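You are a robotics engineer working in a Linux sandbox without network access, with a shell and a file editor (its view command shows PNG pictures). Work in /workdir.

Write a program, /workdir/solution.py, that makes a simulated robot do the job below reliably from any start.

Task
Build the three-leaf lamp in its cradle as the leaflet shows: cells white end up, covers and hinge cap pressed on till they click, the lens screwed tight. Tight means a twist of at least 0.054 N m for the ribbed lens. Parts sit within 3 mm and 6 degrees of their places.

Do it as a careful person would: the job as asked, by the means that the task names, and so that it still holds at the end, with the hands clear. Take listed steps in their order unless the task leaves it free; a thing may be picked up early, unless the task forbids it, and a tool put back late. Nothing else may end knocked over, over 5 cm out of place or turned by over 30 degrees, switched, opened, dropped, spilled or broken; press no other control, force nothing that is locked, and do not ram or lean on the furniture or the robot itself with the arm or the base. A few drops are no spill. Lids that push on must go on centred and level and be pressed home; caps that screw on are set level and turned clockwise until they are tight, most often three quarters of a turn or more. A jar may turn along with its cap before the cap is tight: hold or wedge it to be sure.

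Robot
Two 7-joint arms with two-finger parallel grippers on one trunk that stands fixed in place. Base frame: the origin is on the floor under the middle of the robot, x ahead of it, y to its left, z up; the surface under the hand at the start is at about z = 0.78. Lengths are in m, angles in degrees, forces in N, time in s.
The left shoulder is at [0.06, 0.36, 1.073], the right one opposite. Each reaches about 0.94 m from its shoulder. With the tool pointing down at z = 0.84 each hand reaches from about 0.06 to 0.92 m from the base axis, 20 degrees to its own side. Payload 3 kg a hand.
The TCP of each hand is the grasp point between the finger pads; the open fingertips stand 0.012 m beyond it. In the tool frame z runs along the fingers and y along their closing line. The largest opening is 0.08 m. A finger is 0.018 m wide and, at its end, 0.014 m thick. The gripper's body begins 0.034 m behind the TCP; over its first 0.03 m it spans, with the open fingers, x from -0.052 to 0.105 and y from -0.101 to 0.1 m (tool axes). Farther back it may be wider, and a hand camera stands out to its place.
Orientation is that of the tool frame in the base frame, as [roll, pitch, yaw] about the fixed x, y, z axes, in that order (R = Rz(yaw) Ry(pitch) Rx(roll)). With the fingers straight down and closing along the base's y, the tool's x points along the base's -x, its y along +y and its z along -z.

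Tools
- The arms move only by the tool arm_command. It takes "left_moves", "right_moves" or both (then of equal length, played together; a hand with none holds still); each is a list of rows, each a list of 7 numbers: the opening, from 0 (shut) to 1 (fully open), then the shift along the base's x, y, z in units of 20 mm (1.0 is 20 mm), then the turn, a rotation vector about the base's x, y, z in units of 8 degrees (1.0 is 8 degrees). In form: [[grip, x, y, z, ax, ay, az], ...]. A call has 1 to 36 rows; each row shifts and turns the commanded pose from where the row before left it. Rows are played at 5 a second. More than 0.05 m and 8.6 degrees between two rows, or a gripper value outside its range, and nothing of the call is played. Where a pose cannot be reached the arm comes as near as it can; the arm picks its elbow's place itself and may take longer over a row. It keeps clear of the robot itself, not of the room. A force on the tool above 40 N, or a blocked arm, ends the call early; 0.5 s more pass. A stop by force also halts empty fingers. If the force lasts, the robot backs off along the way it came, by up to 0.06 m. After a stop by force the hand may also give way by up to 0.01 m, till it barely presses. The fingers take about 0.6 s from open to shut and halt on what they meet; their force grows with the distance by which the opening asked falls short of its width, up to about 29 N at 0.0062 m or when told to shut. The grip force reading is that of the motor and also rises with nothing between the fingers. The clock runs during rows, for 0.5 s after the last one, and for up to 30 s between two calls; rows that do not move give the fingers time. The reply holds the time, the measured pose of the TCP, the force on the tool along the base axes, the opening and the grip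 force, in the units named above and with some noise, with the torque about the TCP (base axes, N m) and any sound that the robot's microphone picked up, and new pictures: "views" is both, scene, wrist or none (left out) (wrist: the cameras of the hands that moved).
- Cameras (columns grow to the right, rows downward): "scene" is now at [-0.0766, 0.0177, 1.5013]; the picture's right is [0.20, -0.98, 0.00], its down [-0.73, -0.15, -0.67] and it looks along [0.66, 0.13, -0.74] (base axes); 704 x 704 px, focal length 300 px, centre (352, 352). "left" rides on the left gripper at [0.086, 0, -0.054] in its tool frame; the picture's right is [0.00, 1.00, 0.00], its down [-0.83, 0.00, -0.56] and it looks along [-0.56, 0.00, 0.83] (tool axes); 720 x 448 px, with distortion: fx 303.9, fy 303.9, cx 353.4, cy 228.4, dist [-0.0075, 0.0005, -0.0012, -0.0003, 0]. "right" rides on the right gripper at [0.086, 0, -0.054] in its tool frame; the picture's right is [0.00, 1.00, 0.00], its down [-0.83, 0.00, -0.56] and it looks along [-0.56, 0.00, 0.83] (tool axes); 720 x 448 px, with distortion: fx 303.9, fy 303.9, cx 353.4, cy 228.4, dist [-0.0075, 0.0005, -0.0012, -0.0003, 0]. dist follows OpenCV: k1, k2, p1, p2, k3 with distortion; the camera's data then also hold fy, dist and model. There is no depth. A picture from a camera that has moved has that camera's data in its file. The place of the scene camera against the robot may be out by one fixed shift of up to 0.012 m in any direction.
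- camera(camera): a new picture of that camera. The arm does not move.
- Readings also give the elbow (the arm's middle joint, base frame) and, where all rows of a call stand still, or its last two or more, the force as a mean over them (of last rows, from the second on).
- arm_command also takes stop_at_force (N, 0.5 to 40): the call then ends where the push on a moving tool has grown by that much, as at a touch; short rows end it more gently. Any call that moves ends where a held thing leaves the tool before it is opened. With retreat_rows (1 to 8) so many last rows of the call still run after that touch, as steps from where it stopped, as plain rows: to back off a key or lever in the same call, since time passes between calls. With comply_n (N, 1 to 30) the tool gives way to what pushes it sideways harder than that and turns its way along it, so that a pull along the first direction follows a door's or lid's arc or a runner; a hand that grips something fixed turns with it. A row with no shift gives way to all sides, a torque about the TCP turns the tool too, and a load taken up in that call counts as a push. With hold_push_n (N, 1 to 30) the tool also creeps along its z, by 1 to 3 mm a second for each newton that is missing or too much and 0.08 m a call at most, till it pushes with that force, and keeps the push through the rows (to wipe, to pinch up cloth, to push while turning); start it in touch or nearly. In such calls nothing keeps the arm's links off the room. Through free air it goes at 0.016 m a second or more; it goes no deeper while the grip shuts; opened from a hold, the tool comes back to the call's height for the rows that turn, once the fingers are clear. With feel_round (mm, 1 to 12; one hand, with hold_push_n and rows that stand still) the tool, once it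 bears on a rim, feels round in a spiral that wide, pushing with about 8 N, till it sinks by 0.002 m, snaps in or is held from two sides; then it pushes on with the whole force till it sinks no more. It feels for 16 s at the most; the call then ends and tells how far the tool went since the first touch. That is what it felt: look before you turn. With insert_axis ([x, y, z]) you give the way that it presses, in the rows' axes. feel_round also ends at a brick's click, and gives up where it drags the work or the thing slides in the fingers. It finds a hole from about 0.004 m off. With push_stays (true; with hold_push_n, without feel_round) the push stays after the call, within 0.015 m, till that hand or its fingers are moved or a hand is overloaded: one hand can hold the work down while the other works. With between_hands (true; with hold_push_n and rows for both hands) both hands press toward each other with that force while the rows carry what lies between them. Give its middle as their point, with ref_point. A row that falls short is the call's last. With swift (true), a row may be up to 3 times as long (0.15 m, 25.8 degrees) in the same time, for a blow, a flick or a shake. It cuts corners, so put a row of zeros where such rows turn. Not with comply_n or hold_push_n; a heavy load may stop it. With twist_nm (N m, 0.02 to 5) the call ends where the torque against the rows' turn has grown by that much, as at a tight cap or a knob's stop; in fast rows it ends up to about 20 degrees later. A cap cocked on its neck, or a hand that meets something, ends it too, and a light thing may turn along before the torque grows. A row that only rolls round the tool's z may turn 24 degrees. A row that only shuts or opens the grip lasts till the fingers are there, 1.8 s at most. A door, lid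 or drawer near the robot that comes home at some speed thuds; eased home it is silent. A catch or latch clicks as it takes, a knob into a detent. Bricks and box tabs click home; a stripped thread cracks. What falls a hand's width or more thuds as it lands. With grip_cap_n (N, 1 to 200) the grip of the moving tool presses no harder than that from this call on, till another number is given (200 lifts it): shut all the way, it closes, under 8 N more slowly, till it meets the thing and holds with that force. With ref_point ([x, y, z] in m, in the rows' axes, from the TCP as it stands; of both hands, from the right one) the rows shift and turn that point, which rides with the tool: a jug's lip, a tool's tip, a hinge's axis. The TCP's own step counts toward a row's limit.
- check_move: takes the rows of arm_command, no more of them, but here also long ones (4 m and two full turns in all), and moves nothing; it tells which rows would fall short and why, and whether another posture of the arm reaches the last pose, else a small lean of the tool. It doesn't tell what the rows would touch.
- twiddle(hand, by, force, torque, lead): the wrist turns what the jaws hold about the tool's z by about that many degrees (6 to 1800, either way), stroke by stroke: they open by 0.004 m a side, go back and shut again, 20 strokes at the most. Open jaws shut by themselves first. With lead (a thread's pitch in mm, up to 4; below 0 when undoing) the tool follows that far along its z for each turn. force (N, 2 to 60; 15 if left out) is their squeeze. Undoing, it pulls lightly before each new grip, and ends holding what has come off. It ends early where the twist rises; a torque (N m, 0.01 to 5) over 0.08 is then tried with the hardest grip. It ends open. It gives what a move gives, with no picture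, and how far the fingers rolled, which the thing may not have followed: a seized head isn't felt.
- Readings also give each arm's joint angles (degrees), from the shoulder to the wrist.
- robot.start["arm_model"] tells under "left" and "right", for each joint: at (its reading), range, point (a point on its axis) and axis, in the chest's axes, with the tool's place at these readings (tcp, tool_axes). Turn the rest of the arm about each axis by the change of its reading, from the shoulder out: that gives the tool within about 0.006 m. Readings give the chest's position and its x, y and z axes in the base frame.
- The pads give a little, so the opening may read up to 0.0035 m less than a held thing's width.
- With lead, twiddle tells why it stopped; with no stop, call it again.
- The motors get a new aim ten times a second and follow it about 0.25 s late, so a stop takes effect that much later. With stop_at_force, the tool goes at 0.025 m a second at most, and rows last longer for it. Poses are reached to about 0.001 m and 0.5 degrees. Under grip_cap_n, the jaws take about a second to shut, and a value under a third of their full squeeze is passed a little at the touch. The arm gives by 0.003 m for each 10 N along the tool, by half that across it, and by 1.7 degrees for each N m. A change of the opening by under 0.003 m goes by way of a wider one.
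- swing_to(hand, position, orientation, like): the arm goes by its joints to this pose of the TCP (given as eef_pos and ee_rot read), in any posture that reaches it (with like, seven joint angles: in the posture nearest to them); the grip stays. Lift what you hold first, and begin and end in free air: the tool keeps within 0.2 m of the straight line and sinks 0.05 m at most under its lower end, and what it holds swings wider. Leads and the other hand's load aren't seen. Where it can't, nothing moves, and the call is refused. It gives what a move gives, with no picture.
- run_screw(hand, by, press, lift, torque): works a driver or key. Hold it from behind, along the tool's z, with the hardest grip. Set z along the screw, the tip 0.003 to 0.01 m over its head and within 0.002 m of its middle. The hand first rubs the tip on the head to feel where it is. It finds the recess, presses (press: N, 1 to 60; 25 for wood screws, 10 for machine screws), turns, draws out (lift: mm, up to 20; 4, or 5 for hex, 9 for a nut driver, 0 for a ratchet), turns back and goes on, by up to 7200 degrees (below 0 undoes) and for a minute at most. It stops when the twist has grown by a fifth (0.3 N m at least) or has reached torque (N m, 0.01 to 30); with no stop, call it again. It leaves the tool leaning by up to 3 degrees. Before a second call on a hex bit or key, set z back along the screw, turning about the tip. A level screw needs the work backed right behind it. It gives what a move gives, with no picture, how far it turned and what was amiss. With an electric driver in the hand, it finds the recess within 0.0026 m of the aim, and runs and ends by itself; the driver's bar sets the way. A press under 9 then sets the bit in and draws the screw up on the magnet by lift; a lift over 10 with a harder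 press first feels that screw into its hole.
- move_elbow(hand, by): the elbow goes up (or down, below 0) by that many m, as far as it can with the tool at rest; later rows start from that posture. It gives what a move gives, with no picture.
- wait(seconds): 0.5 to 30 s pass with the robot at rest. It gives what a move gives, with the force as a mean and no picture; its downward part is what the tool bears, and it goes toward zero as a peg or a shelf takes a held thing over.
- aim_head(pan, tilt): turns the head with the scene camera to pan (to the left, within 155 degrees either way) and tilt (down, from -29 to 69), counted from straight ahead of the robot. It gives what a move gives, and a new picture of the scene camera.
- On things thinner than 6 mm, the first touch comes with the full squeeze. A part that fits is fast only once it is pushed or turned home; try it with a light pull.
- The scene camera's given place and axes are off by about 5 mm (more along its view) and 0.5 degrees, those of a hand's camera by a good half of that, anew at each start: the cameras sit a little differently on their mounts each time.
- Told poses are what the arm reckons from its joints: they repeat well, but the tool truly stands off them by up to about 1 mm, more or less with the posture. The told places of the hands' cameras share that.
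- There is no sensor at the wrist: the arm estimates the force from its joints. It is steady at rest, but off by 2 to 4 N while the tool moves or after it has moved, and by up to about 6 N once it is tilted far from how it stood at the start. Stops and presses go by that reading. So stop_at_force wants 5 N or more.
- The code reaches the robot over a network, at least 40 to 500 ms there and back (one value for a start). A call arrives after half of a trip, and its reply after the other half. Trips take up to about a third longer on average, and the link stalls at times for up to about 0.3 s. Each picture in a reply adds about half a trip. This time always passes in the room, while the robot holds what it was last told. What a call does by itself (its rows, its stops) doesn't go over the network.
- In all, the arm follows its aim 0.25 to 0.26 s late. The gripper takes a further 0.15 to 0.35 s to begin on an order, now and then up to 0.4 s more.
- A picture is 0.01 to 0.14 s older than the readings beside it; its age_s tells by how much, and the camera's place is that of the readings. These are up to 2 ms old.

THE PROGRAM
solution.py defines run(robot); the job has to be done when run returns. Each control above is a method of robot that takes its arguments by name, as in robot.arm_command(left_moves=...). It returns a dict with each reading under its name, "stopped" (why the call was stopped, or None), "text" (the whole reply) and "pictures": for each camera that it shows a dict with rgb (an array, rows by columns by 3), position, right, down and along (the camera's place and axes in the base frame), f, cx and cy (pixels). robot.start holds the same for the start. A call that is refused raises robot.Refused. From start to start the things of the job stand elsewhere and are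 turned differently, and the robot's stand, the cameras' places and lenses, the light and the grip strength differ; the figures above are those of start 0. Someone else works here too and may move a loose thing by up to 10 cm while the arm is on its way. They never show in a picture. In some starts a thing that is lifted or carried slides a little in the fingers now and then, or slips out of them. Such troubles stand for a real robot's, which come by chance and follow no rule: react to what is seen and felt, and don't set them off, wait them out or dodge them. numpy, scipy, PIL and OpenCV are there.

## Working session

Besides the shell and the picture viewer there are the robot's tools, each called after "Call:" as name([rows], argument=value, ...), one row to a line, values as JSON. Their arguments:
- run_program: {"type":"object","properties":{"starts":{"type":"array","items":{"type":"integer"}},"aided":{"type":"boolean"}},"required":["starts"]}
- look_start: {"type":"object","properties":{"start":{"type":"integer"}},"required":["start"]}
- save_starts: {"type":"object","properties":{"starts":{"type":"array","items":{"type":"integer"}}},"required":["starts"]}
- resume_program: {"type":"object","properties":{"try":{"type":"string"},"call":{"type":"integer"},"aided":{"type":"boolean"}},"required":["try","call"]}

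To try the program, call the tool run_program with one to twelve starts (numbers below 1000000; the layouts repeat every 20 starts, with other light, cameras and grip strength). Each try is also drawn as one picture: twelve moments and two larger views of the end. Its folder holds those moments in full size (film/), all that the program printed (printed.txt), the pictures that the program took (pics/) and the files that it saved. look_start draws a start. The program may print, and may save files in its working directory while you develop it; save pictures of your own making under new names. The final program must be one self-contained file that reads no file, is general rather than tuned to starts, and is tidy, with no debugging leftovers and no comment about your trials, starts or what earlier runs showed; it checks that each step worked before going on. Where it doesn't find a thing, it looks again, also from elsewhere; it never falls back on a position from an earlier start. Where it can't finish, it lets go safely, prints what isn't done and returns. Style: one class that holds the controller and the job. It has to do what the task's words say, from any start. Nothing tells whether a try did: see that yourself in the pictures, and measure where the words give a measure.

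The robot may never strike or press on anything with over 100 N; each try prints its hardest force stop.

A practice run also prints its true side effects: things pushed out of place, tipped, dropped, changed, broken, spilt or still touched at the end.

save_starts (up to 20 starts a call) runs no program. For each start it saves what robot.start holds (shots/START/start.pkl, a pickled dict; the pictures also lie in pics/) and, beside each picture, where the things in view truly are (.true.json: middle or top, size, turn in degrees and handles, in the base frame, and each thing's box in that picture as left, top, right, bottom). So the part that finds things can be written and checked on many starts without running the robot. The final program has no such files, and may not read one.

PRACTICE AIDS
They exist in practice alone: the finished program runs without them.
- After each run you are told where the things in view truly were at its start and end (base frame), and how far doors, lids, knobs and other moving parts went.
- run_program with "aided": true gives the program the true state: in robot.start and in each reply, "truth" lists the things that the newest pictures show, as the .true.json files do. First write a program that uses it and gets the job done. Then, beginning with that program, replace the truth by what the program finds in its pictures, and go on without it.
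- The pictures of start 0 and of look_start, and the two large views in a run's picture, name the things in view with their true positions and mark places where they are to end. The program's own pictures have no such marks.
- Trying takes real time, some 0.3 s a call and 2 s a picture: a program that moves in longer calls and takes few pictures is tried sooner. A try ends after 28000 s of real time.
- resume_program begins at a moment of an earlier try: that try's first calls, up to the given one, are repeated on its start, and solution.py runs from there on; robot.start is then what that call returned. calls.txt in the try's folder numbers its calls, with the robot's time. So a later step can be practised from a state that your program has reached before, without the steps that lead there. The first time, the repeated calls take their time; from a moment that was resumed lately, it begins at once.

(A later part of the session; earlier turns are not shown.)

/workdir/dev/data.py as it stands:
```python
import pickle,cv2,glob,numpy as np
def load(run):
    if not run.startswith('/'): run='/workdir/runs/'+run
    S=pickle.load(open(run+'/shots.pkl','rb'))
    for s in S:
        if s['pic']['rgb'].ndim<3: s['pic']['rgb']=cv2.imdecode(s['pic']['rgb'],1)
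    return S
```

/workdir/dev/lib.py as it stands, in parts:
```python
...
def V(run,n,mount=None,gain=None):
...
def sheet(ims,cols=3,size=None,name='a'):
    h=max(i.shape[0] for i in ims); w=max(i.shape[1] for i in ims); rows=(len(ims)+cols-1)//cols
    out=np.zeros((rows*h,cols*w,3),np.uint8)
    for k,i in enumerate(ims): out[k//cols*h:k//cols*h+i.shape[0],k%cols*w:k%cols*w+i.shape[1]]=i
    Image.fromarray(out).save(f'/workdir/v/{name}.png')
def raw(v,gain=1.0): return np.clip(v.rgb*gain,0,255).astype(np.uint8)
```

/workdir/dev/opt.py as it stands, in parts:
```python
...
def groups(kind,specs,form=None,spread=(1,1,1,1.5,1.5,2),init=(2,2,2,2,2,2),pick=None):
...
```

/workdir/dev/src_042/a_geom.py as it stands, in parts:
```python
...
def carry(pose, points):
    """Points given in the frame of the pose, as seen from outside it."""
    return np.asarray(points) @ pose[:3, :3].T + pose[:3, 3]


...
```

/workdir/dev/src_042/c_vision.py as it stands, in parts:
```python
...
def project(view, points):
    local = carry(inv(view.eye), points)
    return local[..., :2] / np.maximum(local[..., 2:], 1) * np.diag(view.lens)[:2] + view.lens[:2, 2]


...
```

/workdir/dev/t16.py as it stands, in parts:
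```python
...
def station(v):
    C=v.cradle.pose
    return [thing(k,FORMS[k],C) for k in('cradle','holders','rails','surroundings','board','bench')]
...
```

```bash
cd /workdir; grep -B1 -A5 "  drag" runs/044_start95/log.txt | cut -c1-220 | head -40
```

```text
  no plan
  drag
   #251 arm_command left [865.8 424.  803.2] F [0.9, -1.5, -0.5] w 0.0 stop: None heard: None
   #252 arm_command left [888.8 411.  804.2] F [0.0, -1.1, 2.2] w 0.0 stop: stopped in row 1 (left hand): F heard: None
   shoved, cpu 9
  located v93 leaf 1.11 flat (651.6 498.8 779.5 | yaw 150.0 tilt 0.0) e-t [ 0.2 -1.   0. ] y-30.0 t0
  plan direct left cost 8.01 grip [-7.   0.  15.5] [ 0.  0. -1.] cam -1.0 twist [ -0.   0. -28.] w 40 open 69 drop 0 cpu 5
--
  no plan
  drag
   #386 arm_command left [892.1 445.7 804.4] F [0.7, -1.7, 0.4] w 0.0 stop: None heard: None
   #387 arm_command left [902.6 427.3 806. ] F [-0.1, 0.0, -1.1] w 0.0139 stop: stopped in row 1 (left hand): the force on the tool passed its limit at 40 N (the readings heard: None
   shoved, cpu 10
  located v140 leaf 0.83 flat (927.0 389.6 779.4 | yaw -78.8 tilt 0.0) e-t [-2.8 -1.6 -0.1] y101.0 t0
  no plan
  drag
  SETBACK no hand can get at the leaf call 392 v 140
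== install ('leaf', 2) call 394 t 557.5 cpu 134 v 140 snaps 0
  located v142 leaf 0.81 flat (926.7 389.5 779.5 | yaw -79.1 tilt 0.0) e-t [-3.1 -1.7 -0. ] y101.0 t0
  no plan
  drag
  SETBACK no hand can get at the leaf call 398 v 142
== install ('leaf', 2) call 400 t 573.6 cpu 145 v 142 snaps 0
  located v144 leaf 0.84 flat (926.7 389.2 779.4 | yaw -79.4 tilt 0.0) e-t [-3.1 -2.  -0.1] y101.0 t0
  no plan
  drag
  SETBACK no hand can get at the leaf call 404 v 144
== install ('leaf', 2) call 406 t 589.1 cpu 155 v 144 snaps 0
  located v146 leaf 0.82 flat (926.8 389.4 779.4 | yaw -79.3 tilt 0.0) e-t [-3.  -1.8 -0.1] y101.0 t0
  no plan
  drag
  SETBACK no hand can get at the leaf call 410 v 146
== install ('leaf', 2) call 412 t 605.1 cpu 165 v 146 snaps 0
  located v148 leaf 0.82 flat (926.6 389.4 779.5 | yaw -79.3 tilt 0.0) e-t [-3.2 -1.8 -0. ] y101.0 t0
  no plan
  drag
  SETBACK no hand can get at the leaf call 416 v 148
final [] real 688
end call 416 t 609.4 cpu 176
```

```bash
cd /workdir; for r in runs/04[124]_* runs/03[458]_*; do z=$(grep "^cradle" $r/log.txt | awk '{print $4}'); echo -n "$(basename $r) z$z "; grep -A3 "  press c[ao]" $r/log.txt | awk '/press c/{k=$2 $3; next} /#/{ if(k!=""){s=$0; sub(/\] F.*/,"",s); n=split(s,a," "); h=($0~/snap/)?"*":""; printf "%s:%s%s%s ", substr(k,1,2), substr($3,1,1), a[n], h; k=""}}'; echo; done | cut -c1-170
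```

```text
041_start77 z787.7 co:r890.4 co:r890.5 co:r890.5 ca:l906.8* 
041_start78 z787.6 co:l890.9 co:l890.9 co:l891.2 ca:l906.6* 
041_start79 z787.8 co:r890.3 co:r890.6 co:r890.4 ca:l907.* 
041_start80 z787.6 co:l890.8 co:l890.8 co:l890.7 ca:l906.8* 
041_start81 z787.3 co:r891.4 co:r891.6 co:r891.5 ca:l906.9* 
041_start82 z787.8 co:r890.7 co:r890.8 co:r890.9 ca:l907.1* 
041_start83 z787.8 co:r890.8 co:l891.2 co:r890.6 ca:l907.* 
041_start84 z787.1 co:r890.9 co:r890.9 co:r890.8 ca:l906.4* 
041_start85 z787.7 co:r891. co:l891. co:r891. ca:l906.8* 
041_start86 z787.3 co:l890.3* co:l890.5 co:l890.6* ca:l906.3* 
042_start86 z787.5 co:l890.4 co:l890.5 co:l890.5* ca:l906.5* 
042_start87 z788.1 co:r890.7* co:r890.9 co:r890.8* ca:l907.5* 
042_start88 z787.3 co:r891.2 co:l890.7 co:r891.1 ca:l906.3* 
042_start89 z787.4 
042_start90 z787.9 co:r891.1 co:r891. co:r891. ca:l906.9* 
042_start91 z788.0 co:r890.7 co:l891.4* co:r890.8 ca:l907.4* 
042_start92 z787.2 co:r889.6 co:r889.7 co:r889.9 ca:l906.8* 
042_start93 z787.7 co:r891. co:l890.9 co:r891.1* ca:l906.9* 
044_start94 z786.9 co:r890.9 co:l890.2 co:r890.8 ca:l906.2* 
044_start95 z787.4 
044_start96 z787.5 
044_start97 z787.8 co:r891.6 co:r891.7 co:r891.6 ca:l909.7 ca:l909.3 co:r891.5 
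034_start43 z787.3 co:r890.7* ca:l906.8* 
034_start46 z787.8 co:l891.1* ca:l907.* 
034_start48 z787.3 co:l890.8* ca:l906.8* 
034_start60 z787.6 ca:l906.8* 
034_start62 z787.4 ca:l906.9* 
034_start63 z787.3 ca:l906.8* 
034_start65 z787.6 ca:l906.7* 
034_start66 z787.7 ca:l906.8* 
035_start61 z787.7 ca:r907.8 
035_start64 z788.1 ca:l907.4* 
035_start67 z787.2 ca:r907.1* 
035_start70 z787.3 ca:r906.8* 
035_start71 z787.5 co:l891.* ca:l906.7* 
035_start73 z787.7 co:r890.6* ca:l906.9* 
038_start68 z787.3 co:r891.6 co:l891.2 co:r891.3 ca:l906.4* 
038_start69 z787.2 co:r890.7 co:r890.9 co:r890.6 ca:r906.9* 
038_start72 z787.4 co:r890.5 co:r890.5 co:r890.5 ca:l906.7* 
038_start74 z788.1 co:r891.2 co:l891.5 co:r891. ca:l907.4* 
038_start75 z788.1 co:r890.7* co:l891.2 co:r890.7 
038_start76 z787.6 co:r891.1 co:l890.8 co:r890.9 ca:l906.9* 
```

```bash
cd /workdir/dev; cat > t80.py <<'E'
from lib import *
ims=[]
for n in (201,202,203,204,207,208):
    v=V('044_start97',n)
    print(n,[ (t['name'],t['centre'],t.get('yaw'),t.get('tilt')) for t in v.truth if 'hub' in t['name'] or 'cap' in t['name']])
    c=project(v,carry(v.station[0].pose,(0,0,85))); x=int(np.clip(c[0]-170,0,720-340)); y=int(np.clip(c[1]-130,0,448-260))
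    ims.append(cv2.resize(raw(v,1.1)[y:y+260,x:x+340],None,fx=1.5,fy=1.5,interpolation=cv2.INTER_CUBIC))
sheet(ims,3)
E
python t80.py
```

```text
201 [('orange hub', [0.648, -0.044, 0.834], 31.0, 0), ('orange hinge cap', [0.654, -0.052, 0.899], 11.0, 1)]
202 [('orange hub', [0.648, -0.044, 0.833], 31.0, 0), ('orange hinge cap', [0.654, -0.051, 0.884], 11.0, 2)]
203 [('orange hub', [0.648, -0.044, 0.833], 31.0, 0), ('orange hinge cap', [0.654, -0.051, 0.883], 11.0, 2)]
204 [('orange hub', [0.648, -0.044, 0.833], 31.0, 0), ('orange hinge cap', [0.654, -0.051, 0.883], 11.0, 2)]
207 [('orange hub', [0.648, -0.044, 0.833], 31.0, 0), ('orange hinge cap', [0.654, -0.051, 0.883], 11.0, 2)]
208 [('orange hub', [0.648, -0.044, 0.833], 31.0, 0), ('orange hinge cap', [0.654, -0.051, 0.883], 11.0, 2)]
```

View /workdir/v/a.png

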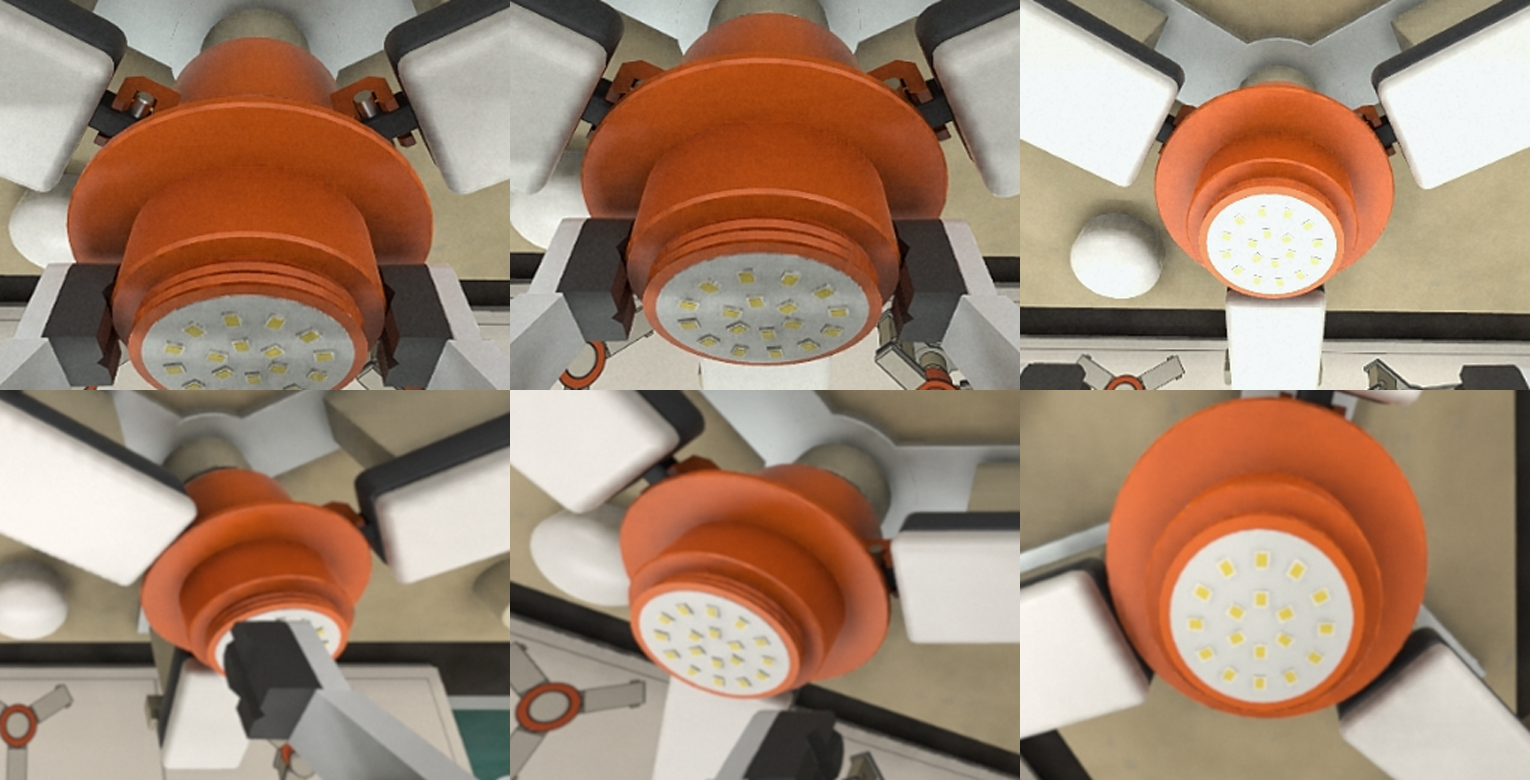

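```bash
cd /workdir; cat > dev/t85.py <<'E'
import glob,re,numpy as np
from collections import defaultdict
S=defaultdict(list)
for r in sorted(glob.glob('runs/04[12]_*')+glob.glob('runs/03[458]_*')):
    kind=None; heard=False
    for l in open(r+'/log.txt'):
        m=re.match(r"== install \('(\w+)'",l)
        if m: kind=m[1]; heard=False
        if l.startswith('== press'): kind=None
        if 'heard: snap' in l: heard=True
        m=re.search(r'inspect v\d+ ([\d.]+) .*misfit ([-\d.]+) ([-\d.]+)',l)
        if m and kind: S[kind,heard].append([float(x) for x in m.groups()])
for k,a in S.items():
    a=np.array(a); print(k,len(a),'merit',np.percentile(a[:,0],[0,5,50]).round(2),'aside',np.percentile(a[:,1],[50,90,97,100]).round(1),'proud',np.percentile(a[:,2],[0,50,90,97,100]).round(1))
E
python dev/t85.py; grep -h "40 N" runs/044_start95/log.txt | cut -c1-300; sed -n 386,388p runs/044_start95/calls.txt
```

```text
('hub', False) 38 merit [0.52 0.52 0.58] aside [0.6 0.8 0.9 1.1] proud [0.3 0.4 0.5 0.6 0.6]
('cell', False) 114 merit [0.44 0.48 0.71] aside [0.6 0.8 0.9 0.9] proud [0.  0.2 0.2 0.3 0.3]
('leaf', False) 112 merit [0.67 0.69 0.74] aside [0.9 1.3 1.6 2.2] proud [-0.1  0.4  0.8  1.   1.1]
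('strip', False) 112 merit [0.36 0.82 0.91] aside [0.8 1.1 1.2 1.6] proud [ 0.   0.4  0.7  0.8 12.1]
('cover', True) 98 merit [0.85 0.91 0.94] aside [0.7 1.2 1.3 1.6] proud [-0.5  0.   0.3  0.5  0.6]
('cover', False) 13 merit [0.92 0.93 0.95] aside [0.8 1.2 1.2 1.2] proud [-0.4  0.8  1.   1.1  1.2]
('cap', False) 39 merit [0.59 0.61 0.69] aside [0.8 1.8 3.1 3.5] proud [0.7 1.2 1.4 2.1 2.9]
('lens', False) 36 merit [0.64 0.69 0.73] aside [0.6 1.2 1.4 1.5] proud [-0.4  0.   0.1  0.2  0.2]
('cap', True) 1 merit [0.7 0.7 0.7] aside [2.1 2.1 2.1 2.1] proud [2.1 2.1 2.1 2.1 2.1]
   #387 arm_command left [902.6 427.3 806. ] F [-0.1, 0.0, -1.1] w 0.0139 stop: stopped in row 1 (left hand): the force on the tool passed its limit at 40 N (the readings heard: None
386 535.8 s arm_command
387 537.6 s arm_command
388 538.7 s arm_command
```

```bash
cd /workdir/dev; cat > t80.py <<'E'
from lib import *
ims=[]
for n in (90,91,139,140):
    v=V('044_start95',n); ims.append(raw(v,1.2))
sheet(ims,2)
E
python t80.py
```

```text
(no output)
```

View /workdir/v/a.png

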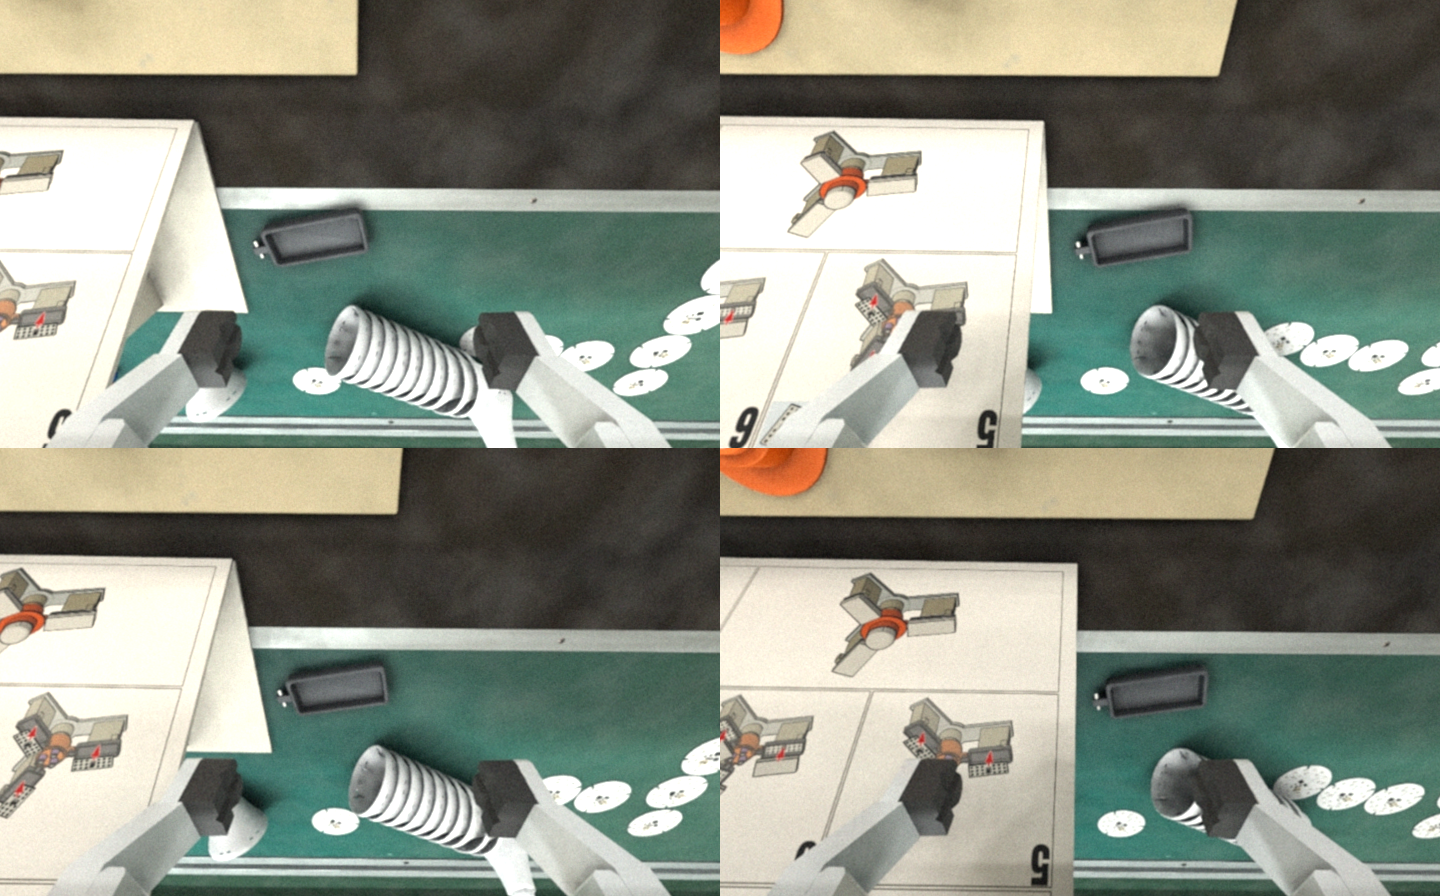

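```bash
cd /workdir && wc -l src/* && cat mk.sh && ls runs | tail -5
```

```text
   243 src/a_geom.py
   127 src/b_models.py
   195 src/c_vision.py
   216 src/d_detect.py
   380 src/e_plan.py
   825 src/f_job.py
  1986 total
#!/bin/bash
# usage: mk.sh dev [max setbacks] [stop at kind] | final
cd /workdir
cat src/[a-f]_*.py > solution.py
if [ "$1" = dev ]; then echo "MAX_SETBACKS = ${2:-3}; STOP_AT = '${3}'; DROPS = dict($4)" >> solution.py; cat dev/wrap.py >> solution.py; fi
python -m py_compile solution.py && wc -l solution.py
043_start89
044_start94
044_start95
044_start96
044_start97
```

```bash
cd /workdir && sed -n 1,420p src/f_job.py
```

```text
# ---------------------------------------------------------------- the job

class Setback(Exception):
    """Something did not work out; the job looks again and tries anew."""


class LampBuilder:
    """Drives the two arms and keeps track of where everything is."""

    def __init__(self, robot):
        self.robot, self.reply = robot, robot.start
        self.mishaps = (Setback, robot.Refused, ValueError, cv2.error)
        # For each hand: how far it truly stands off its readings, its commanded pose and its commanded opening.
        self.bias = {hand: np.zeros(3) for hand in SIDE}
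        self.aim = {hand: self.tool(hand) for hand in SIDE}
        self.opening = dict.fromkeys(SIDE, 80.0)
        # For each hand's camera: its white balance and its pose in the tool frame.
        self.gain = dict.fromkeys(SIDE, np.ones(3))
        self.mount = dict.fromkeys(SIDE, shift(86, 0, -54) @ turn("z", 90) @ turn("x", -34.23))
        # The fixed things; the parts that lie about, are in a hand, are being placed or are built in.
        self.cradle, self.station = None, []
        self.loose, self.held, self.placing, self.built = [], {}, None, {}
        self.play, self.last_seen, self.failed_grips = {}, {}, []
        self.snaps, self.pressed = 0, 0
        self.surveyed, self.tight = False, False

    def call(self, control, **arguments):
        """Works a control of the robot, and keeps count of the snap fits that are heard to take or to pop open."""
        reply = getattr(self.robot, control)(**arguments)
        heard = str(reply.get("heard"))
        self.snaps += heard.count("snap") - heard.count("pop")
        return reply

    # ------------------------------------------------------------ moving

    def tool(self, hand):
        pose = shift(*(1000 * np.array(self.reply[hand + "_eef_pos"]) + self.bias[hand]))
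        pose[:3, :3] = Rotation.from_euler("xyz", self.reply[hand + "_ee_rot"], degrees=True).as_matrix()
        return pose

    def width(self, hand):
        return 1000 * self.reply[hand + "_width"]

    def world(self, *without):
        """All known things but these and those in the hands."""
        things = [*self.station, *self.built.values(), *self.loose]
        return [item for item in things if all(item is not one for one in without)]

    def in_hand(self, hand, tool):
        """What the hand holds, as it would be with the tool at that pose."""
        return [thing(item.kind, item.form, tool @ item.pose) for holder, item in self.held.items() if holder == hand]

    def path(self, hand, corners, count=None):
        """The poses of the rows that lead from the present aim through the corners, with a halt at each."""
        joints, poses = self.reply[hand + "_joint angles"], [self.aim[hand]]
        yaw = SIDE[hand] * (joints[6] - joints[0] - joints[2])
        yaw += wrap(yaw_of(poses[0]) - yaw)
        for corner in corners:
            steps, yaw = between(hand, poses[-1], yaw, corner, count)
            poses += steps + steps[-1:] * (not count)
        return poses

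    def rows(self, hand, poses):
        return [[self.opening[hand] / 80, *((b[:3, 3] - a[:3, 3]) / 20).tolist(), *(rotvec(b @ inv(a)) / 8).tolist()]
                for a, b in zip(poses, poses[1:])]

    def reaches(self, hand, corners):
        rows = self.rows(hand, self.path(hand, corners, 36 // len(corners)))
        return "fall short" not in self.call("check_move", **{hand + "_moves": rows})["text"]

    def move(self, hand, *corners, force=None, again=True, **options):
        """Moves in straight lines; with a force, only till it touches. Tells whether it got there."""
        rows = self.rows(hand, self.path(hand, corners))
        if force:
            options["stop_at_force"] = force
        for first in range(0, len(rows), 36):
            self.reply = self.call("arm_command", **{hand + "_moves": rows[first:first + 36]}, **options)
            if self.reply["stopped"]:
                break
        goal, tool, stopped = corners[-1], self.tool(hand), self.reply["stopped"]
        if stopped:
            way = unit(goal[:3, 3] - self.aim[hand][:3, 3])
            goal = shift(*(way * (way @ (tool[:3, 3] - goal[:3, 3])))) @ goal
        miss = inv(goal) @ tool
        astray = norm(rotvec(miss)) > 2.5 or norm(miss[:3, 3]) > 3
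        if not astray:
            self.aim[hand] = goal @ shift(*(0.25 * miss[:3, 3])) @ spin(0.25 * rotvec(miss))
        else:
            pressing = not stopped and norm(self.reply[hand + "_ft_force"]) > 7
            self.aim[hand] = goal if pressing else tool
        self.check_hold(hand)
        if force or not (stopped or astray):
            return not (stopped or astray)
        if again and not stopped:
            return self.move(hand, goal, again=False)
        raise Setback(f"the {hand} hand did not get where it was sent ({stopped})")

    def ease(self, hand, *corners):
        """Moves slowly where nothing should be met."""
        if not self.move(hand, *corners, force=9):
            raise Setback(f"the {hand} hand met something on its way")

    def check_hold(self, hand):
        """Notices a part that has left the fingers."""
        item = self.held.get(hand)
        if item and self.width(hand) < max(item.width - 6, 2):
            self.last_seen[item.kind] = self.tool(hand)[:3, 3]
            del self.held[hand]
            raise Setback(f"the {item.kind} slipped out of the fingers")

    def grip(self, hand, opening):
        self.opening[hand] = min(float(opening), 80.0)
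        self.reply = self.call("arm_command", **{hand + "_moves": self.rows(hand, [self.aim[hand]] * 2)})

    def travel(self, hand, goal):
        """Goes up, across and down to the goal, no higher than it takes to pass over everything."""
        start = self.aim[hand]
        things = self.world() + hand_things(self.aim[OTHER[hand]], 80)
        opening = max(self.opening[hand], self.width(hand))

        def free(pose):
            rooms = [clearance(carry(item.pose, item.form.skin), things, 20) for item in self.in_hand(hand, pose)]
            return min([hand_room(pose, opening, things, 20)] + rooms) > 17

        for height in max(start[2, 3], goal[2, 3]) + np.arange(0, 260, 20):
            corners = [placed(pose, (*pose[:2, 3], height)) for pose in (start, goal)]
            if all(free(pose) for pose in self.path(hand, corners) if pose[2, 3] > height - 0.01):
                break
        self.move(hand, *[corner for corner, pose in zip(corners, (start, goal)) if height > pose[2, 3] + 1], goal)

    def wound_up(self, hand):
        """Whether the arm has got into a posture from which straight moves soon run into the ends of its joints."""
        _, _, upper_arm, _, forearm, wrist, _ = self.reply[hand + "_joint angles"]
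        return max(abs(upper_arm), abs(forearm)) > 110 or wrist < 10

    def park(self, hand):
        """Takes the hand out of the way, and its arm back into the posture that it began in."""
        goal = shift(400, 520 * SIDE[hand], 1130) @ DOWN
        try:
            if norm(self.aim[hand][:3, 3] - goal[:3, 3]) > 20:
                self.travel(hand, goal)
        except Setback:
            if not self.wound_up(hand):
                raise
        if self.wound_up(hand):
            self.reply = self.call("swing_to", hand=hand, position=(goal[:3, 3] / 1000).tolist(),
                                   orientation=[180, 0, 180], like=list(self.robot.start[hand + "_joint angles"]))
            self.aim[hand] = self.tool(hand)
            self.check_hold(hand)

    def hands_for(self, point):
        """The hands that may work at the point, each with a cost."""
        return {hand: norm(point[:2] - (60, 360 * side)) / 300 + 0.3 * (self.aim[hand][2, 3] > 1100)
                for hand, side in SIDE.items() if side * point[1] > -200}

    def nearest_hand(self, point):
        """The hand best placed for the point; the other one makes way."""
        hands = self.hands_for(point)
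        hand = min(hands, key=hands.get)
        self.park(OTHER[hand])
        return hand

    # ------------------------------------------------------------ looking

    def view(self, hand, picture, tool):
        view = make_view(picture, tool @ self.mount[hand], self.gain[hand])
        view.tool, view.picture, view.hand = tool, picture, hand
        other = hand_things(self.tool(OTHER[hand]), self.width(OTHER[hand]))
        view.fingers = hand_things(tool, self.width(hand))[:1] + other
        return view

    def look(self, hand):
        return self.view(hand, self.call("camera", camera=hand)["pictures"][hand], self.tool(hand))

    def look_from(self, hand, pose):
        """A view from that pose, or from as near to it as the arm gets."""
        self.opening[hand] = 80.0
        with suppress(Setback):
            self.travel(hand, pose)
        return self.look(hand)

    def find_station(self):
        """Finds the board with the cradle, and calibrates both hand cameras on the way."""
        views = []
        for x, y in ((470, 220), (600, 260), (470, 520), (330, 260)):
            views += [self.look_from(hand, shift(x, y * side, 1130) @ DOWN) for hand, side in SIDE.items()]
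            board = find_board(views)
            poses = [board @ turn("z", yaw) @ shift(x=-24) for yaw in (0, 180)]
            rivals = [fit([thing(kind, FORMS[kind], pose) for kind in ("cradle", "board")],
                          views, [], (8, 8, 4, 0.2, 0.2, 1.5)) for pose in poses]
            best = max(rivals, key=lambda result: result.support)
            if best.support > 0.25:
                break
        else:
            raise Setback("the cradle is nowhere to be seen")
        self.set_station(best.items[0].pose)
        survey = []
        for hand in ("right", "left"):
            survey += self.calibrate(hand, [view for view in views if view.hand == hand])
        leaflet = thing("leaflet", FORMS["leaflet"], self.cradle.pose @ shift(172, 20, -8))
        self.station += fit([leaflet], survey, self.station, (12, 40, 0.3, 0.05, 0.05, 2)).items
        self.scan(survey, list(COUNT))
        self.surveyed = True

    def set_station(self, pose):
        pose = shift(*pose[:3, 3]) @ turn("z", heading(pose[:3, 0]))
        kinds = ("cradle", "board", "holders", "bench", "rails", "surroundings")
        self.station = [thing(kind, FORMS[kind], pose) for kind in kinds]
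        self.cradle = self.station[0]

    def calibrate(self, hand, earlier):
        """Works out the camera's colour cast and mount from the finger pads and the level cradle.

        Gives two views of that hand's half of the bench.
        """
        side, origin = SIDE[hand], self.cradle.pose
        self.park(OTHER[hand])
        poses = [origin @ shift(-30, side * y, 272) @ DOWN for y in (360, 140)]
        poses += [shift(*origin[:3, 3]) @ turn("z", -side * yaw) @ shift(-45, 0, 180) @ DOWN for yaw in (0, 60, 120)]
        shots = [self.look_from(hand, pose) for pose in poses]
        self.gain[hand] = board_gain(shots[:2], origin)
        views = [self.view(hand, shot.picture, shot.tool) for shot in shots + earlier]

        def fit_pads(spread):
            own = [Record(**{**vars(view), "eye": self.mount[hand], "fingers": []}) for view in views]
            self.set_mount(hand, views, inv(fit([thing("pads", FORMS["pads"], np.eye(4))], own, [], spread).motion))

        fit_pads((3, 3, 4, 0.02, 0.02, 0.02))
        cradle = fit([self.cradle], views[2:5], [], (5, 5, 3, 0.5, 0.5, 1)).items[0]
        self.set_station(cradle.pose)
        motions = [(view.tool, fit([self.cradle], [view], [], (2, 2, 2, 0.5, 0.5, 0.5)).motion) for view in views[2:5]]
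        tilts = [rotvec(inv(tool) @ inv(motion) @ tool) for tool, motion in motions]
        self.set_mount(hand, views, spin(np.median(tilts, axis=0) * (1, 1, 0)))
        fit_pads((0.7, 0.7, 0.7, 0.01, 0.01, 0.5))
        self.set_station(fit([self.cradle], views[2:5], [], (1.5, 1.5, 1.5, 0.01, 0.01, 0.5)).items[0].pose)
        return views[:2]

    def set_mount(self, hand, views, correction):
        self.mount[hand] = correction @ self.mount[hand]
        for view in views:
            view.eye = view.tool @ self.mount[hand]

    def levels(self, view, pixel):
        """The heights on which a part that shows at this pixel may lie: the bench, the board or the cradle."""
        top, levels = self.cradle.pose[2, 3], []
        point = at_height(view, pixel, top + 10)
        x, y, _ = carry(inv(self.cradle.pose), point)
        if on_bench(self.cradle.pose, point):
            levels.append(top if -110 < x < 160 and abs(y) < 395 else top - 8)
        if self.built and norm(at_height(view, pixel, top + 85)[:2] - self.cradle.pose[:2, 3]) < 135:
            levels.append(top + 78)
        return levels

    def scan(self, views, wanted):
        """Brings the loose parts up to date with the views, and looks for more of the wanted kinds."""
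        wanted = set(wanted)
        for item in list(self.loose):
            if all(in_frame(view, project(view, centre(item)), 30) for view in views):
                others = self.world(item)
                signs = [evidence(view, COLOURS[item.form.main], others) for view in views]
                fresh = judged(item, views, signs, others, views[0].eye[:3, 3], item.flat)
                if item.kind in wanted or fresh.merit < item.merit - 0.2:
                    fresh = best_variant(fresh, views, signs, others, views[0].eye[:3, 3])
                if fresh.merit > 0.55:
                    item.pose, item.merit, item.flat = fresh.pose, fresh.merit, fresh.flat
                elif fresh.shown > 0.5:
                    self.loose = [other for other in self.loose if other is not item]
                    self.last_seen[item.kind] = centre(item)
                    wanted.add(item.kind)
        missing = sorted({kind for kind, index in PARTS if (kind, index) not in self.built})
        for colour in sorted({FORMS[kind].main for kind in wanted}, key=lambda colour: COLOURS[colour] == "white"):
            kinds = [kind for kind in missing if FORMS[kind].main == colour]
            found = find_parts(views, COLOURS[colour], kinds, self.world(), self.levels)
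            self.loose += [item for item in found if on_bench(self.cradle.pose, centre(item))]
        kept = []
        for item in sorted(self.loose, key=lambda item: -item.merit):
            rivals = kept + [other for other in self.built.values() if other.kind == item.kind]
            if all(max(overlap(item, other), overlap(other, item)) < 0.15 for other in rivals):
                kept.append(item)
        self.loose = kept

    def look_around(self, point, kind, yaw=0):
        """Scans the place from two sides, near by, and gives the two views."""
        hand, views = self.nearest_hand(point), []
        above = shift(*point[:2], max(point[2] + 125, 930)) @ turn("z", yaw)
        for side in (1, -1):
            pose = above @ shift(-35, 45 * side * SIDE[hand]) @ DOWN
            while strain(hand, pose) == np.inf or hand_room(pose, 80, self.world(), 25) < 20:
                pose = shift(*(15 * unit((300, 200 * SIDE[hand], 1100) - pose[:3, 3]))) @ pose
            views.append(self.look_from(hand, pose))
        self.scan(views, [kind])
        return views

    def locate(self, kind, seat):
        """A loose part of that kind, just seen from near by, with the views that show it. Searches the bench for it."""
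        def promise(item):
            return item.merit - 0.3 * item.refusals + (norm(item.pose[:3, 3] - seat[:3, 3]) < 50)

        spots = [carry(self.cradle.pose, (x, y, 0)) for x in (-40, 160) for y in (-440, -220, 0, 220, 440)]
        spots.sort(key=lambda spot: norm(spot - self.last_seen.get(kind, seat[:3, 3])))
        spots = [(spot, yaw) for yaw in (0, -60) for spot in spots]
        if kind in self.last_seen:
            spots.insert(0, (self.last_seen[kind] * (1, 1, 0), 0))
        for _ in range(30):
            parts = [item for item in self.loose if item.kind == kind]
            if parts:
                part = max(parts, key=promise)
                point = centre(part)
                views = self.look_around(point, kind)
                near = [item for item in self.loose
                        if item.kind == kind and norm(centre(item) - point) < 30 and item.merit > 0.55]
                if near:
                    return max(near, key=lambda item: item.merit), views
                self.loose = [item for item in self.loose if item is not part]
            elif spots:
                spot, yaw = spots.pop(0)
                self.look_around(spot, kind, yaw)
        raise Setback(f"no {kind} is to be found")

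    def follow_cradle(self, view, others):
        """Notes where the cradle stands if the view plainly shows that it has been nudged."""
        result = fit([self.cradle], [view], others, (4, 4, 0.5, 0.005, 0.005, 3))
        nudge = inv(self.cradle.pose) @ result.items[0].pose
        if result.length > 700 and result.support > 0.45 and (norm(nudge[:2, 3]) > 2 or norm(rotvec(nudge)) > 0.5):
            self.cradle.pose = self.cradle.pose @ shift(*nudge[:2, 3]) @ turn("z", heading(nudge[:, 0]))
            self.arrange()

    def register(self, hand, others=()):
        """Takes a view, corrects the hand's place by where the cradle shows in it, and follows the lamp's play."""
        view = self.look(hand)
        others = [*others, *self.in_hand(hand, view.tool)]
        self.follow_cradle(view, self.world(self.cradle) + others)
        result = fit([self.cradle], [view], self.world(self.cradle) + others, (0.5, 0.5, 0.5, 0.005, 0.005, 0.005))
        if result.support > 0.3:
            correction = view.tool[:3, 3] - carry(result.motion, view.tool[:3, 3])
            self.bias[hand] = self.bias[hand] + correction
            self.aim[hand] = shift(*correction) @ self.aim[hand]
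            view.eye, view.tool = shift(*correction) @ view.eye, shift(*correction) @ view.tool
        for kind, index in self.built:
            if kind in PLAY:
                self.follow_play(kind, index, view, others)
        self.arrange()
        return view

    def follow_play(self, kind, index, view, others):
        """Notes how the hub or a leaf sits within its play, if the view shows that plainly."""
        key, base, rules = (kind, index), self.built[kind, index], PLAY[kind]
        play, self.play[key] = self.play.get(key, np.eye(4)), np.eye(4)
        self.arrange()
        group = [base] + [self.built[rider, index] for rider in rules.riders if (rider, index) in self.built]
        others, pivot = self.world(*group) + others, carry(base.pose, rules.pivot)
        result = fit(group, [view], others, rules.spread, base.pose, pivot)
        if result.shown > 0.45 and norm(rotvec(result.motion)) > 1.5:
            result = best_fit([result, fit(group, [view], others, 3 * np.array(rules.spread), base.pose, pivot)])
        fresh = inv(base.pose) @ result.items[0].pose
        plain = result.shown > 0.45 or (result.length > 220 and norm(rotvec(inv(play) @ fresh)) > 2)
        self.play[key] = fresh if plain and result.support > 0.35 else play

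    def arrange(self):
        """Brings the poses of the built-in parts up to date, each from the one that it sits on."""
        for key, item in self.built.items():
            item.pose = self.seat(*key) @ self.play.get(key, np.eye(4))

    def measure_held(self, hand, view):
        """Updates how the part sits in the fingers, and gives its pose."""
        item = self.in_hand(hand, view.tool)[0]
        result = best_fit([fit([item], [view], self.world(), spread, view.tool, view.tool[:3, 3])
                           for spread in ((1.2, 0.6, 1.2, 3, 2.4, 2), (4, 0.6, 4, 6, 8, 3), (10, 0.6, 10, 3, 20, 2))])
        if result.support < 0.25:
            raise Setback(f"the {item.kind} does not show in the fingers as it should")
        self.held[hand].pose = inv(view.tool) @ result.items[0].pose
        return result.items[0].pose

    # ------------------------------------------------------------ handling parts

    def seat(self, kind, index):
        """Where the part belongs, going by how the parts before it truly sit."""
        cradle, arm = self.cradle.pose, turn("z", 120 * index)
        if kind == "hub":
            return cradle @ shift(z=8.6)
        hub = self.built["hub", 0].pose
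        if kind == "cell":
            return hub @ arm @ turn("z", 60) @ shift(14.5, 0, 36)
        if kind == "leaf":
            pin, fence = carry(inv(cradle) @ hub @ arm, (34.1, 0, 68.5)), carry(arm, (114, 0, 0))
            return cradle @ shift(*pin[:2], 69.2) @ turn("z", heading(pin - fence)) @ shift(x=-50.8)
        base, z = {"strip": ("leaf", 3), "cover": ("leaf", 9), "cap": ("hub", 73), "lens": ("cap", 23.5)}[kind]
        return self.built[base, index].pose @ shift(z=z)

    def seating(self, kind, seat, things):
        """A function that gives the best way for a hand with a grip to seat the part."""
        return by_family(partial(best_placement, seat_places(kind, seat), things))

    def routes(self, part, seat):
        """Straight to the seat, by way of the other hand, by way of a free spot for a new grip, or just to the open."""
        def over(hand, grip):
            return next(handovers(part.kind, seating, things, hand, grip), NO_WAY)

        def any_way_up(hand, grip):
            return best_placement(loose_places(part, grip, spots), things, hand, grip)

        things, board = self.world(part), self.cradle.pose
        seating = self.seating(part.kind, seat, things)
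        upright, spots = upright_places(part.kind, board, self.world()), free_spots(part.kind, board, self.world())
        return [("direct", seating), ("over", by_family(over)),
                ("aside", by_family(partial(best_placement, upright, things))), ("aside", by_family(any_way_up))]

    def plan(self, part, seat):
        """The best way to pick the part up and go on with it that the arm can follow, if there is any."""
        hands = self.hands_for(centre(part))
        for plan in picks(part, hands, self.world(part), self.routes(part, seat), self.failed_grips):
            self.park(OTHER[plan.pick.hand])
            heights = ((plan.pick.pose, (60, 0, 120)), (plan.onward.pose, (60, 0)))
            if self.reaches(plan.pick.hand, [shift(z=up) @ pose for pose, ups in heights for up in ups]):
                return plan
        part.refusals += 1
        return None
```

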